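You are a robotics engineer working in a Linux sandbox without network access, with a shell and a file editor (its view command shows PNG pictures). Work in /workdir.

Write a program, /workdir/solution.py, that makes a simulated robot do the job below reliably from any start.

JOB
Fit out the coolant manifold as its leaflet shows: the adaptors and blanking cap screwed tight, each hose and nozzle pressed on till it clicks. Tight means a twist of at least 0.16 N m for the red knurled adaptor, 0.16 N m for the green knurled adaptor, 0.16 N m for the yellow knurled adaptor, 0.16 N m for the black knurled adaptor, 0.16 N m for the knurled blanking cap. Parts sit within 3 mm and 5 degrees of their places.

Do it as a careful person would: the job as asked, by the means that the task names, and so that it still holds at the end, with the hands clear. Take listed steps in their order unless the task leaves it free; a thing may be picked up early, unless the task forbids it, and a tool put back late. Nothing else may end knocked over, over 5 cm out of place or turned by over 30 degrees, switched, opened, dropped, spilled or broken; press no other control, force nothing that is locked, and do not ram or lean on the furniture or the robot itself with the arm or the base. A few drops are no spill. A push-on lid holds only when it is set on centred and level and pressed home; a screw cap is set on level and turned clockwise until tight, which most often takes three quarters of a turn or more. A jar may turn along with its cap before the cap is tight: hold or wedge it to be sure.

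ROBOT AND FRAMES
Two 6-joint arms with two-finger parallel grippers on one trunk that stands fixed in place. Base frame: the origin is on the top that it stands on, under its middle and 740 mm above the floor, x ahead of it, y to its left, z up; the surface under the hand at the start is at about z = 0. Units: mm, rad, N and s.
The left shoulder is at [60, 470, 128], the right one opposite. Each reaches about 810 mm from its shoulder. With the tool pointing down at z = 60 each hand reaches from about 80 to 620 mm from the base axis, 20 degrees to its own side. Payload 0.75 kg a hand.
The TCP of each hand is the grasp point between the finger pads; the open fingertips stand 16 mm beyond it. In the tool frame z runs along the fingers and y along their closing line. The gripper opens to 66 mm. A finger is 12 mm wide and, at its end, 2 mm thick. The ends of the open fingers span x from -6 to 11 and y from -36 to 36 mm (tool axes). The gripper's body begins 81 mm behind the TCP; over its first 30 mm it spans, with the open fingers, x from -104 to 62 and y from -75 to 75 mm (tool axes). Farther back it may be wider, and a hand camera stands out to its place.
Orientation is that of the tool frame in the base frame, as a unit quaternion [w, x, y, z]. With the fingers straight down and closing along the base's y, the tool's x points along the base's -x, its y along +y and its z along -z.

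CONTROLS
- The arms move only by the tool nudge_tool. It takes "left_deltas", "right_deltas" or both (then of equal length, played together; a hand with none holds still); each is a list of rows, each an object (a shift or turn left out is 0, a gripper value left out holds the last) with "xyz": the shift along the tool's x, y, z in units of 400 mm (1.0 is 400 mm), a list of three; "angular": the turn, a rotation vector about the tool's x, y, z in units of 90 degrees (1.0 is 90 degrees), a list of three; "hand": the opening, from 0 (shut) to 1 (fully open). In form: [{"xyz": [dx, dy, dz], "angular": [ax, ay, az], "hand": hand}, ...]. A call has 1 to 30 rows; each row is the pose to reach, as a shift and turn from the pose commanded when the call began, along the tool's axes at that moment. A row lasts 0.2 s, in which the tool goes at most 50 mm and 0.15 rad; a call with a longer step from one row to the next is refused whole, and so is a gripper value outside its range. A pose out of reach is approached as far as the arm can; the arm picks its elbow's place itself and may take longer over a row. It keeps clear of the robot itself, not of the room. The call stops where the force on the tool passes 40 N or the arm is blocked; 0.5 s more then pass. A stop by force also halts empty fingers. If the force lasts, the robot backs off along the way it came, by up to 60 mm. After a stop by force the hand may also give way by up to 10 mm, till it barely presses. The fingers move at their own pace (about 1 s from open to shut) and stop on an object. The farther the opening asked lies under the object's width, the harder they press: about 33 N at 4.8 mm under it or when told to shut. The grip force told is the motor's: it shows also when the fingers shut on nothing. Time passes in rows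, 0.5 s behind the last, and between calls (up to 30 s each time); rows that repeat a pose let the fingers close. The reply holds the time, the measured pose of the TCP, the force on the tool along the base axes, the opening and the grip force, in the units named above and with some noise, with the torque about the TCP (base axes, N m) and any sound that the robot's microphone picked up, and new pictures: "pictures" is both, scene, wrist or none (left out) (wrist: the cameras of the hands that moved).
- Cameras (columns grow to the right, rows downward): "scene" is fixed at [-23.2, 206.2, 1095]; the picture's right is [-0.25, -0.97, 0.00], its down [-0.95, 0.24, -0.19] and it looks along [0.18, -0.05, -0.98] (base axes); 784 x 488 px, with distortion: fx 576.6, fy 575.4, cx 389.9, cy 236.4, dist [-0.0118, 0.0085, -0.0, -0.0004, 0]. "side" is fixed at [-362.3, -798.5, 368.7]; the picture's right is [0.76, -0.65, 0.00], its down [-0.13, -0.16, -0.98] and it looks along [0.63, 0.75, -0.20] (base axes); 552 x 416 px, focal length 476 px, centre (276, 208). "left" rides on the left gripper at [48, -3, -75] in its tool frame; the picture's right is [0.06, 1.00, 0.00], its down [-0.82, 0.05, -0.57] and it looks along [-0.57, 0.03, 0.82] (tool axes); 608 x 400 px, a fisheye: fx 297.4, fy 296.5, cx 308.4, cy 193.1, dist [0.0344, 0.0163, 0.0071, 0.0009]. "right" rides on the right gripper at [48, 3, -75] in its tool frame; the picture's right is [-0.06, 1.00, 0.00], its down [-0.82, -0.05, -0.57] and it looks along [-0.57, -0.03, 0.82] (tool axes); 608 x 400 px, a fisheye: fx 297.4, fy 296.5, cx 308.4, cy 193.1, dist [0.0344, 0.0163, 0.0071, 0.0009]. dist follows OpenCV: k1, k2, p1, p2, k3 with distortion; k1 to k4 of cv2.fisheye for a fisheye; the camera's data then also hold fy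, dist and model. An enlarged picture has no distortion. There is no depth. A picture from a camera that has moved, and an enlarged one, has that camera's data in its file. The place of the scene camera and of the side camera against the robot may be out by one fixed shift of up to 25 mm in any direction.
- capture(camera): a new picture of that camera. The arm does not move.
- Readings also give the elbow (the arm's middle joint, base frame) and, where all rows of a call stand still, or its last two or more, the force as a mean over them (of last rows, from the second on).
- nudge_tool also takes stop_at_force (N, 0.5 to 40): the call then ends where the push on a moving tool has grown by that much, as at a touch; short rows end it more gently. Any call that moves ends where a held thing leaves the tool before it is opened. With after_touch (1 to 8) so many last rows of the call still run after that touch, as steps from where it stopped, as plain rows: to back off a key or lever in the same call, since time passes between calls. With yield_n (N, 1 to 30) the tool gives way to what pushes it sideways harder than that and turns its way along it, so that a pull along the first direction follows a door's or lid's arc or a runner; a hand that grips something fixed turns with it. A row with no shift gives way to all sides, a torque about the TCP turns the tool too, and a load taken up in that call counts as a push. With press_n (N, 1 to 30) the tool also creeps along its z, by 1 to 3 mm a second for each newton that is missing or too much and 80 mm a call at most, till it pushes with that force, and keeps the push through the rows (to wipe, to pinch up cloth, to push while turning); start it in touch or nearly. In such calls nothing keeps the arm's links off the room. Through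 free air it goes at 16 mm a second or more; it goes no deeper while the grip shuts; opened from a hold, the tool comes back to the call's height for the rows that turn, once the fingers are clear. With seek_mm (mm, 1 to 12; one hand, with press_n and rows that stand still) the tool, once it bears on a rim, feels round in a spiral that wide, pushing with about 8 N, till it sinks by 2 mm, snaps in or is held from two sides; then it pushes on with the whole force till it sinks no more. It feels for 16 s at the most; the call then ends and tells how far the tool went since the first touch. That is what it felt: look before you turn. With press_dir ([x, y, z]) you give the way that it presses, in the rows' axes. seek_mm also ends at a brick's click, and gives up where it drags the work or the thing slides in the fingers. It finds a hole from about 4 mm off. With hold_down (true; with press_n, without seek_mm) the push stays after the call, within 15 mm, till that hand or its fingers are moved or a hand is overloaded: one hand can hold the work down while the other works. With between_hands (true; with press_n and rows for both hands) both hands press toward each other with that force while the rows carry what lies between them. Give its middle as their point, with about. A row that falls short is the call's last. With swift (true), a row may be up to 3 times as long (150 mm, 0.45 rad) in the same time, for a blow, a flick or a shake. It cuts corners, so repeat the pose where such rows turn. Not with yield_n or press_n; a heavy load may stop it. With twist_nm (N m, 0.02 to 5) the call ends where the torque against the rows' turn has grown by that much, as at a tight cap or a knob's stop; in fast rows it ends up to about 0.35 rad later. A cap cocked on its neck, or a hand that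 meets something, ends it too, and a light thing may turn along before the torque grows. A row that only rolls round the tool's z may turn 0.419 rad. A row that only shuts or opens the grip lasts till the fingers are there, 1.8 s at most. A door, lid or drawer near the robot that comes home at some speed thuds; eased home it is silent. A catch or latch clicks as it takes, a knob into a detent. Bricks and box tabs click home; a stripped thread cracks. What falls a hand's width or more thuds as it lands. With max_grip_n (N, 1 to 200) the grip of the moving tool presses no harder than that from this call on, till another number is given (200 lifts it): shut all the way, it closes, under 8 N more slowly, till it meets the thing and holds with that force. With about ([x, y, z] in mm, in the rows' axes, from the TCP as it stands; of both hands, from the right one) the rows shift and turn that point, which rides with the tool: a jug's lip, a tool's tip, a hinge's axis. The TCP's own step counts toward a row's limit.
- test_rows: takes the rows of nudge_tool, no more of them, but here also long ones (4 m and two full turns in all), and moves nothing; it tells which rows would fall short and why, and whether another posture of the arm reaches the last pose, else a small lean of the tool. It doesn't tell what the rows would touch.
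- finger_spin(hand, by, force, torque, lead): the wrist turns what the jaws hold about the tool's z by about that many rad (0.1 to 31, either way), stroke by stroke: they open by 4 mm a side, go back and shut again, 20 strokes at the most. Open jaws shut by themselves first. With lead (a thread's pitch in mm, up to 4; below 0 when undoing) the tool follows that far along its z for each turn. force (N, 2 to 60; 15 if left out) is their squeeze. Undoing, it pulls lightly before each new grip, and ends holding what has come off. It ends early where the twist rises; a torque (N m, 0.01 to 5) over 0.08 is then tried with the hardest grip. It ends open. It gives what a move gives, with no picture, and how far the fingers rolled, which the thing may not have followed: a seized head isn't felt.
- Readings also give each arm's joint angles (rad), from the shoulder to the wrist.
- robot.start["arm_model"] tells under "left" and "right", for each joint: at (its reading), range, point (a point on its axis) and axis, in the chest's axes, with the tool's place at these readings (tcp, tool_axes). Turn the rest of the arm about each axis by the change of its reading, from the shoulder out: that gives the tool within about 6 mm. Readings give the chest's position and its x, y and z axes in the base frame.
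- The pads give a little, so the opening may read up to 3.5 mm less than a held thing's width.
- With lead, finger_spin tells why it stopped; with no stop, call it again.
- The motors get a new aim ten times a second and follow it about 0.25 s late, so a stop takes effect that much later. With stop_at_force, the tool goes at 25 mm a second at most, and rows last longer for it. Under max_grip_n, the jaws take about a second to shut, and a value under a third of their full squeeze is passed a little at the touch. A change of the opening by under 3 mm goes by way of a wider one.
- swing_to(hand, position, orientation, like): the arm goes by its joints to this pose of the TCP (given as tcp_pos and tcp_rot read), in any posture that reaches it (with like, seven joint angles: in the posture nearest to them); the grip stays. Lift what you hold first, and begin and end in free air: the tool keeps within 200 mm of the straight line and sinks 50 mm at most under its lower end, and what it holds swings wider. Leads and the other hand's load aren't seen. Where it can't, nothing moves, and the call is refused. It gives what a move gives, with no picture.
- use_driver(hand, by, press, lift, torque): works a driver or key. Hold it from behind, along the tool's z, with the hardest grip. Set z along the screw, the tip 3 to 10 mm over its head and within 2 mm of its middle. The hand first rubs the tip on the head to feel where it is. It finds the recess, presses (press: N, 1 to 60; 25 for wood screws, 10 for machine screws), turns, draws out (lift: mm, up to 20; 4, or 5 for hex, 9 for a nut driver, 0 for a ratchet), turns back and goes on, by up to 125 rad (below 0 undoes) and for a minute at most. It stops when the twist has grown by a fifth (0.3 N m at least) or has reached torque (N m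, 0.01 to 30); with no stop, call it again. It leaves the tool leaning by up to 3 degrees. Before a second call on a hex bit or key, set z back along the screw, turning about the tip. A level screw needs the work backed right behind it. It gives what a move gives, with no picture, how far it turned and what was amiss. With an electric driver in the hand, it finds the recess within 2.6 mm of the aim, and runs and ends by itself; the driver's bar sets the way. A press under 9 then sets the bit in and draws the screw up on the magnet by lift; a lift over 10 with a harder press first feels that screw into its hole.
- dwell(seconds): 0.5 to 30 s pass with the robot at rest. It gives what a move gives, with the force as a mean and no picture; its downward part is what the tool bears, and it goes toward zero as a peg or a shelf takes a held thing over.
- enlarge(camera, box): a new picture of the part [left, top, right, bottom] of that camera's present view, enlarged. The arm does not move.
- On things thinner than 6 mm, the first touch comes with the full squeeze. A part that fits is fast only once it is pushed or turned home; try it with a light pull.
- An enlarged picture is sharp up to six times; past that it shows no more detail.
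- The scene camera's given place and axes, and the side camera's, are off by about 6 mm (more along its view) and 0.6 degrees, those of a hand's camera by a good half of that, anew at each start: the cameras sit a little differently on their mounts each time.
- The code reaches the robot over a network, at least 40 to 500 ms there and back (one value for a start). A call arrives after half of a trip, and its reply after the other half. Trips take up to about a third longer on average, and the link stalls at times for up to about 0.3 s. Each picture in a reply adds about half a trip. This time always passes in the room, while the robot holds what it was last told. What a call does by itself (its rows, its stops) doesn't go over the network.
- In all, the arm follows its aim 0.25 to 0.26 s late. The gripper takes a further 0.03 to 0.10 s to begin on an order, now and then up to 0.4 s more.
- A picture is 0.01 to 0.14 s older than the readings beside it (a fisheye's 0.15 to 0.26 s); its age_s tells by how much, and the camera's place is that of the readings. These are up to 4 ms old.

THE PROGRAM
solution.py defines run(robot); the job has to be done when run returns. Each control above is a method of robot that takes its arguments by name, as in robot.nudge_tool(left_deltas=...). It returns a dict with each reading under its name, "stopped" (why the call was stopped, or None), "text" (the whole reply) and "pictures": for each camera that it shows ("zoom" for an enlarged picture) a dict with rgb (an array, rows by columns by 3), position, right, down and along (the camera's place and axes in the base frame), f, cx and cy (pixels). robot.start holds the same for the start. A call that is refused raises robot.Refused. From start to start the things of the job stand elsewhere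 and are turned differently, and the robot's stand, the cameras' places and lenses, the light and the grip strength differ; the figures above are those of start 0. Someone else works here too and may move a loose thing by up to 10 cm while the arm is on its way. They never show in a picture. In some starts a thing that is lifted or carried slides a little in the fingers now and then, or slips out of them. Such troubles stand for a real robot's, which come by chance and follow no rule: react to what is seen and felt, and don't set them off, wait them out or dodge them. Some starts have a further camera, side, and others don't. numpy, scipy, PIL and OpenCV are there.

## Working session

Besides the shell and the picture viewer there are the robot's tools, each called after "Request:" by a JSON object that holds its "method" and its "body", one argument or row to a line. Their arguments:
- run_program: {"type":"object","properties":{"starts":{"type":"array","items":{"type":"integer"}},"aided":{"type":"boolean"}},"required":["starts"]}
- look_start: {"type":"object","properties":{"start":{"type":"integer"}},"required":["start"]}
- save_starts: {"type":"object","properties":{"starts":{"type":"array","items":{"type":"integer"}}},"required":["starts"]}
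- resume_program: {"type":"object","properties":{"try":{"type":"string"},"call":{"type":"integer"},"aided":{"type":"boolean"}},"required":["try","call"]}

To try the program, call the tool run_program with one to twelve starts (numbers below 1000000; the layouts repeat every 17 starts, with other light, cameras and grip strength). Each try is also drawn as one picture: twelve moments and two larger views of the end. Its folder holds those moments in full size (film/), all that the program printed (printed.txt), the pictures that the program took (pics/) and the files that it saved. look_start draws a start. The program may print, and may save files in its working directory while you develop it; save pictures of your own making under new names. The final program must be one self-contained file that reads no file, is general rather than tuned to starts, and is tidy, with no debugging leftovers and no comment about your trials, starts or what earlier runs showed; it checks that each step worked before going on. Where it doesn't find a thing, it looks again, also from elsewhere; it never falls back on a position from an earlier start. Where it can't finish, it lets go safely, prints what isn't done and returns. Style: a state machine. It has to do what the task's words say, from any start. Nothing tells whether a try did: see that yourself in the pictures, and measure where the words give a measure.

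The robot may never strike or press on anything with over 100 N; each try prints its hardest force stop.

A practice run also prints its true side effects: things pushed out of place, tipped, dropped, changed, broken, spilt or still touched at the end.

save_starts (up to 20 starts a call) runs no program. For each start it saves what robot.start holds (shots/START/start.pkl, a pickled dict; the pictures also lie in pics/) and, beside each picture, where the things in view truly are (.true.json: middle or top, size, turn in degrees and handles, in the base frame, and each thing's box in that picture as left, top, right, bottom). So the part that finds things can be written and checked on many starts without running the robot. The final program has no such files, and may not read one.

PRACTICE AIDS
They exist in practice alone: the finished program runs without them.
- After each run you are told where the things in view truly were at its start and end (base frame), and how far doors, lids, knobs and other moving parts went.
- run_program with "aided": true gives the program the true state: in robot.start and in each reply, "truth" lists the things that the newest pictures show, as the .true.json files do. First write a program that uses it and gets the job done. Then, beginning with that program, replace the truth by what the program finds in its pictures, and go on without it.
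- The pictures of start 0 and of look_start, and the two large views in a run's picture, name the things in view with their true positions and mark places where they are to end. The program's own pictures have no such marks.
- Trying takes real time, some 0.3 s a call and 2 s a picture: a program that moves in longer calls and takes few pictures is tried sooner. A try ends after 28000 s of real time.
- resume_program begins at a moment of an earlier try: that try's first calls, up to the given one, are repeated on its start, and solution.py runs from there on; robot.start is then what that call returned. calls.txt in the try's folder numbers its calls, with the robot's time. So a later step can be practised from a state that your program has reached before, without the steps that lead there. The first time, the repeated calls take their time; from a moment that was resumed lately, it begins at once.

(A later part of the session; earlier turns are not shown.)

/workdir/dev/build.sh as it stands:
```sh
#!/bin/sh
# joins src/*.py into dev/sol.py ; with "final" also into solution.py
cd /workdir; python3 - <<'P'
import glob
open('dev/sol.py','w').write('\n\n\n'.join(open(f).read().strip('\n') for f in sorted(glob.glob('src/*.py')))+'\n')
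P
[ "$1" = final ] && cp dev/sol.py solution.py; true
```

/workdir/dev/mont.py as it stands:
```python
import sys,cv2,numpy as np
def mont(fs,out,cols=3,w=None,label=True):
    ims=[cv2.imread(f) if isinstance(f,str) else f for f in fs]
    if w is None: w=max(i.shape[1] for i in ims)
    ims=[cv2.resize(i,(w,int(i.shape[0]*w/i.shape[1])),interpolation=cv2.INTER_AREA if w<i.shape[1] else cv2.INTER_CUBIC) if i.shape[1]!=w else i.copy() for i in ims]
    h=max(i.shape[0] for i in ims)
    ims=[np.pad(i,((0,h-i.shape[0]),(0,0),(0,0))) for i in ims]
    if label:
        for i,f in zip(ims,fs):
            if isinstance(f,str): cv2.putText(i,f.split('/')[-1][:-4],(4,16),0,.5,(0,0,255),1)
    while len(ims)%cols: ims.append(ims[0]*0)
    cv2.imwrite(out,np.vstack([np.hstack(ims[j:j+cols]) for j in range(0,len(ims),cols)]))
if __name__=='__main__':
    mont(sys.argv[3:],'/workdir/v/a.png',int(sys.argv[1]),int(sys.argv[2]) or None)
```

View /workdir/start0/pics/000_scene.png

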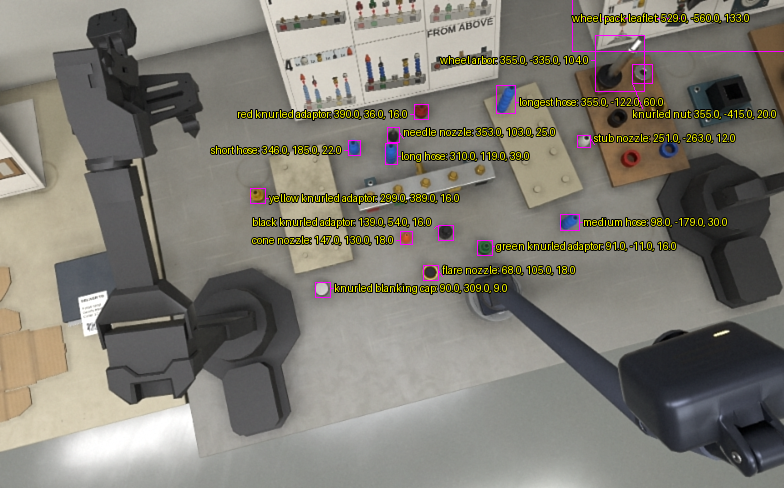

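```bash
cd /workdir && ls runs runs/020_start3 runs/020_start3/pics | head -120; cat runs/020_start3/log.txt; cat dev/off.py; cat dev/offall.sh
```

```text
runs:
002_start1
003_start14
003_start5
003_start7
004_start3
004_start5
005_start5
006_start0
006_start3
006_start5
006_start7
007_start5
008_start17
008_start18
008_start19
008_start20
008_start21
008_start22
008_start23
008_start24
008_start25
008_start26
008_start27
008_start28
009_start29
009_start30
009_start31
009_start32
009_start33
010_start5
011_start5
012_start5
013_start5
014_start5
015_start5
016_start5
017_start5
018_start5
019_start5
020_start3
021_start3
021_start4
021_start6
021_start9
022_start3
022_start6

runs/020_start3:
calls.txt
film
film.png
k0045.jpg
k0055.jpg
k0063.jpg
k0064.jpg
k0067.jpg
k0068.jpg
k0071.jpg
k0072.jpg
log.txt
moves.pkl
pics
printed.txt
solution.py

runs/020_start3/pics:
000_left.json
000_left.png
000_right.json
000_right.png
000_scene.json
000_scene.png
000_side.json
000_side.png
004_scene.json
004_scene.png
005_zoom.json
005_zoom.png
006_zoom.json
006_zoom.png
007_zoom.json
007_zoom.png
008_zoom.json
008_zoom.png
009_zoom.json
009_zoom.png
010_zoom.json
010_zoom.png
014_left.json
014_left.png
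016_left.json
016_left.png
019_left.json
019_left.png
022_left.json
022_left.png
026_left.json
026_left.png
029_left.json
029_left.png
034_right.json
034_right.png
037_right.json
037_right.png
039_right.json
039_right.png
042_right.json
042_right.png
046_right.json
046_right.png
049_right.json
049_right.png
058_left.json
058_left.png
069_left.json
069_left.png
078_left.json
078_left.png
079_left.json
[0 0] SURVEY  real 0
[38 71]  found []
[38 71] CHOOSE  real 168
[38 71]  plan red adaptor left at [470.1  47.6  -0.1] tilt 0 lean -15 h 10 open 46.0 cost 1.2 1.0 fit
[38 71] APPROACH red adaptor real 169
[44 115]   settle1.5 n3 [2.5 1.4 0.2] -> [-0.6  0.1 -1. ] ax0.2
[45 115]   look v1.00 s0.71 err[-0.  -0.2 -0.3] tilt 0.3/0 true[469.0, 50.0, 16.0] 
[49 119]   lower12 n4 [-1.5  0.8 -5.8] ax0.8
[54 124]   settle1.5 n5 [-1.5  0.8 -5.8] -> [-0.2  0.8  2.8] ax0.2
[55 124]   look v1.00 s0.71 err[-0.3 -0.3 -0.1] tilt 0.5/0 true[469.0, 50.0, 16.0] 
[55 124] GRASP red adaptor real 229
[59 127]   lower6 n4 [-1.8  0.8 -0.4] ax0.6
[60 128]   settle1.0 n1 [-1.8  0.8 -0.4] -> [-0.4 -0.1 -0.1] ax0.2
[63 132]   look v0.85 s0.16 inhand [ 0.3  0.2 16. ] d[ 0.9  0.2 -1.2] ax[15.   0.2] err[ 0.1 -0.9  2.2] tilt 1.7/1 true[465.0, 52.0, 55.0] 
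[64 132]   look v0.85 s0.10 inhand [ 0.7  0.3 15.5] d[ 0.4  0.1 -0.4] ax[14.8  0.6] err[-0.1 -1.2  2. ] tilt 1.3/1 true[465.0, 52.0, 56.0] 
[64 132] TROUBLE it can't be made out in the fingers
[64 132] RECOVER red adaptor real 246
[65 134] CARRY red adaptor real 250
[67 140]   look v0.89 s0.10 inhand [ 0.6  0.2 14.4] d[-0.1 -0.1 -1.1] ax[15.2  0.6] err[-1.7  0.5  3.8] tilt 12.9/12 true[455.0, 107.0, 66.0] 
[68 140]   look v0.90 s0.11 inhand [ 0.7  0.2 14.1] d[ 0.1  0.  -0.3] ax[15.4  0.6] err[-1.2  0.5  3.6] tilt 13.1/12 true[454.0, 107.0, 66.0] 
[68 140] TROUBLE it can't be made out in the fingers
[68 140] RECOVER red adaptor real 265
[69 142] CARRY red adaptor real 268
[71 144]   look v0.90 s0.08 inhand [ 0.8  0.2 13.8] d[ 0.2  0.  -0.3] ax[15.4  0.4] err[-2.6  0.9  3.4] tilt 24.6/23 true[453.0, 111.0, 69.0] 
[72 144]   look v0.90 s0.07 inhand [ 0.8  0.2 14.1] d[ 0.  -0.   0.3] ax[15.1  0.4] err[-2.5  0.9  3.4] tilt 24.2/23 true[453.0, 111.0, 69.0] 
[72 144] TROUBLE it can't be made out in the fingers
[72 144] RECOVER red adaptor real 276
import sys,glob,pickle,time; sys.path.insert(0,'/workdir/dev')
from sol import *
from mont import mont
np.set_printoptions(precision=1,suppress=True,linewidth=170)
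def tname(n): return n.replace('knurled ','')
def draw(pic,things,zoom=1,path=None):
    im=(cv2.cvtColor(pic.lab,cv2.COLOR_LAB2BGR)*255).clip(0,255).astype(np.uint8); im=cv2.resize(im,None,fx=zoom,fy=zoom,interpolation=cv2.INTER_CUBIC)
    pic.put_in_view(things)
    for t in [t for t in things if t.shape.colour]:
        if t.parent is not None and pic.arm and t.parent is pic.arm.tool: pose=pic.pose@pic.camera.local.inverse()@t.local
        else: pose=t.pose
        s=Sighting(pic,t.shape,pose,t)
        if s:
            for u,w in zip(s.pixels,s.find_edges(1.2)[1]): cv2.circle(im,tuple(np.round(((u+.5)*zoom-.5)*16).astype(int)),12,(255,0,255) if w<.5 else (255,255,0),-1,cv2.LINE_AA,4)
    if path: cv2.imwrite(path,im)
    return im
class Fake: pass
def load(s):
    st,rec=pickle.load(open(glob.glob(f'/workdir/runs/00[89]_start{s}')[0]+'/rec.pkl','rb'))
    r=Fake(); r.start=st; truth={}
    for t in st['truth']+[t for _,_,rep in rec for t in rep.get('truth',[])]: truth[tname(t['name'])]=t
    return r,rec,truth
def similarity(b,truth):
    K=b.parts_that_are('loose'); P=np.array([p.middle for p in K]); T=np.array([truth[p.name]['centre'] for p in K]); w=np.linalg.norm(P-T-np.median(P-T,0),axis=1)<8
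    A_=np.c_[T[:,0]+1j*T[:,1],np.ones(len(T))]; c=np.linalg.lstsq(A_[w],(P[:,0]+1j*P[:,1])[w],rcond=None)[0]
    def f(t): u=c[0]*(t[0]+1j*t[1])+c[1]; return vec(u.real,u.imag,t[2])
    return f,c
def report(b,truth,tag=''):
    out=[]; f,c=similarity(b,truth); E=[]
    for n,p in b.parts.items():
        if p.status=='lost': out.append(f'{n}:LOST'); continue
        t=truth[n]; e=p.middle-f(t['centre']); ti=angle(p.pose.axis,Z)/DEG; E.append(e)
        bad=np.linalg.norm(e)>2 or abs(ti-t['tilt'])>5
        if bad or p.match.support<.6: out.append(f'{n}:{"BAD" if bad else ""}{e}t{ti:.0f}/{t["tilt"]} s{p.match.support:.2f} v{p.match.views:.1f}')
    print(tag,'scale %.3f yaw %.1f'%(abs(c[0]),np.angle(c[0])/DEG),'mad',np.median(np.abs(E),0),'; '.join(out),flush=True)
def survey(s,log=False):
    r,rec,truth=load(s); b=Bench(r); t0=time.time()
    for a in b.arms: a.joints.reading=a.joints.inverse(tool_down(vec(270,450*a.side,300),0))
    top=b.scene_picture([c for k,c,_ in rec if k in('scene','tile')])
    b.find_fixtures(top); b.absorb(top)
    b.find_parts([top],(RED,GREEN,ORANGE)); b.absorb(top)
    if log: report(b,truth,'scene %.0f'%(time.time()-t0))
    pics=[top]
    for k,c,rep in rec:
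        if k in('left','right'):
            a=b.arms[k=='right']; a.read(rep); p=a.picture(c); b.absorb(p); pics.append(p)
    def again():
        b.estimate.cov*=4
        for p in pics: b.absorb(p)
    again()
    if log: report(b,truth,'calib %.0f'%(time.time()-t0))
    for p in b.parts.values(): p.status='lost'
    b.find_parts(pics)
    if log: report(b,truth,'found %.0f'%(time.time()-t0))
    again()
    report(b,truth,f'{s} fx{len(b.solids())} %.0fs'%(time.time()-t0))
    return b,pics,truth
if __name__=='__main__':
    for s in map(int,sys.argv[1:]):
        b,pics,truth=survey(s,len(sys.argv)==2)
        if len(sys.argv)==2:
            draw(pics[0],b.things(),1,'/workdir/v/top.png')
            mont([draw(p,b.things()+[p.arm.fingers],1.3) for p in pics[1:][1::2]],'/workdir/v/a.png',2)
            for a in b.arms: print(a.joints.offsets/DEG,b.estimate.x[a.camera.block]/spread(1,1))
cd /workdir; dev/build.sh; export OMP_NUM_THREADS=1 OPENBLAS_NUM_THREADS=1; (python3 dev/off.py 17 18 19 20 21 22 23 24 25 > /tmp/a.txt 2>&1 &  python3 dev/off.py 26 27 28 29 30 31 32 33 > /tmp/b.txt 2>&1; wait); cat /tmp/a.txt /tmp/b.txt
```

```bash
cd /workdir && python3 dev/mont.py 2 1216 runs/020_start3/k0055.jpg runs/020_start3/k0063.jpg runs/020_start3/pics/069_left.png runs/020_start3/pics/078_left.png; cat dev/mont.py
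```

```text
import sys,cv2,numpy as np
def mont(fs,out,cols=3,w=None,label=True):
    ims=[cv2.imread(f) if isinstance(f,str) else f for f in fs]
    if w is None: w=max(i.shape[1] for i in ims)
    ims=[cv2.resize(i,(w,int(i.shape[0]*w/i.shape[1])),interpolation=cv2.INTER_AREA if w<i.shape[1] else cv2.INTER_CUBIC) if i.shape[1]!=w else i.copy() for i in ims]
    h=max(i.shape[0] for i in ims)
    ims=[np.pad(i,((0,h-i.shape[0]),(0,0),(0,0))) for i in ims]
    if label:
        for i,f in zip(ims,fs):
            if isinstance(f,str): cv2.putText(i,f.split('/')[-1][:-4],(4,16),0,.5,(0,0,255),1)
    while len(ims)%cols: ims.append(ims[0]*0)
    cv2.imwrite(out,np.vstack([np.hstack(ims[j:j+cols]) for j in range(0,len(ims),cols)]))
if __name__=='__main__':
    mont(sys.argv[3:],'/workdir/v/a.png',int(sys.argv[1]),int(sys.argv[2]) or None)
```

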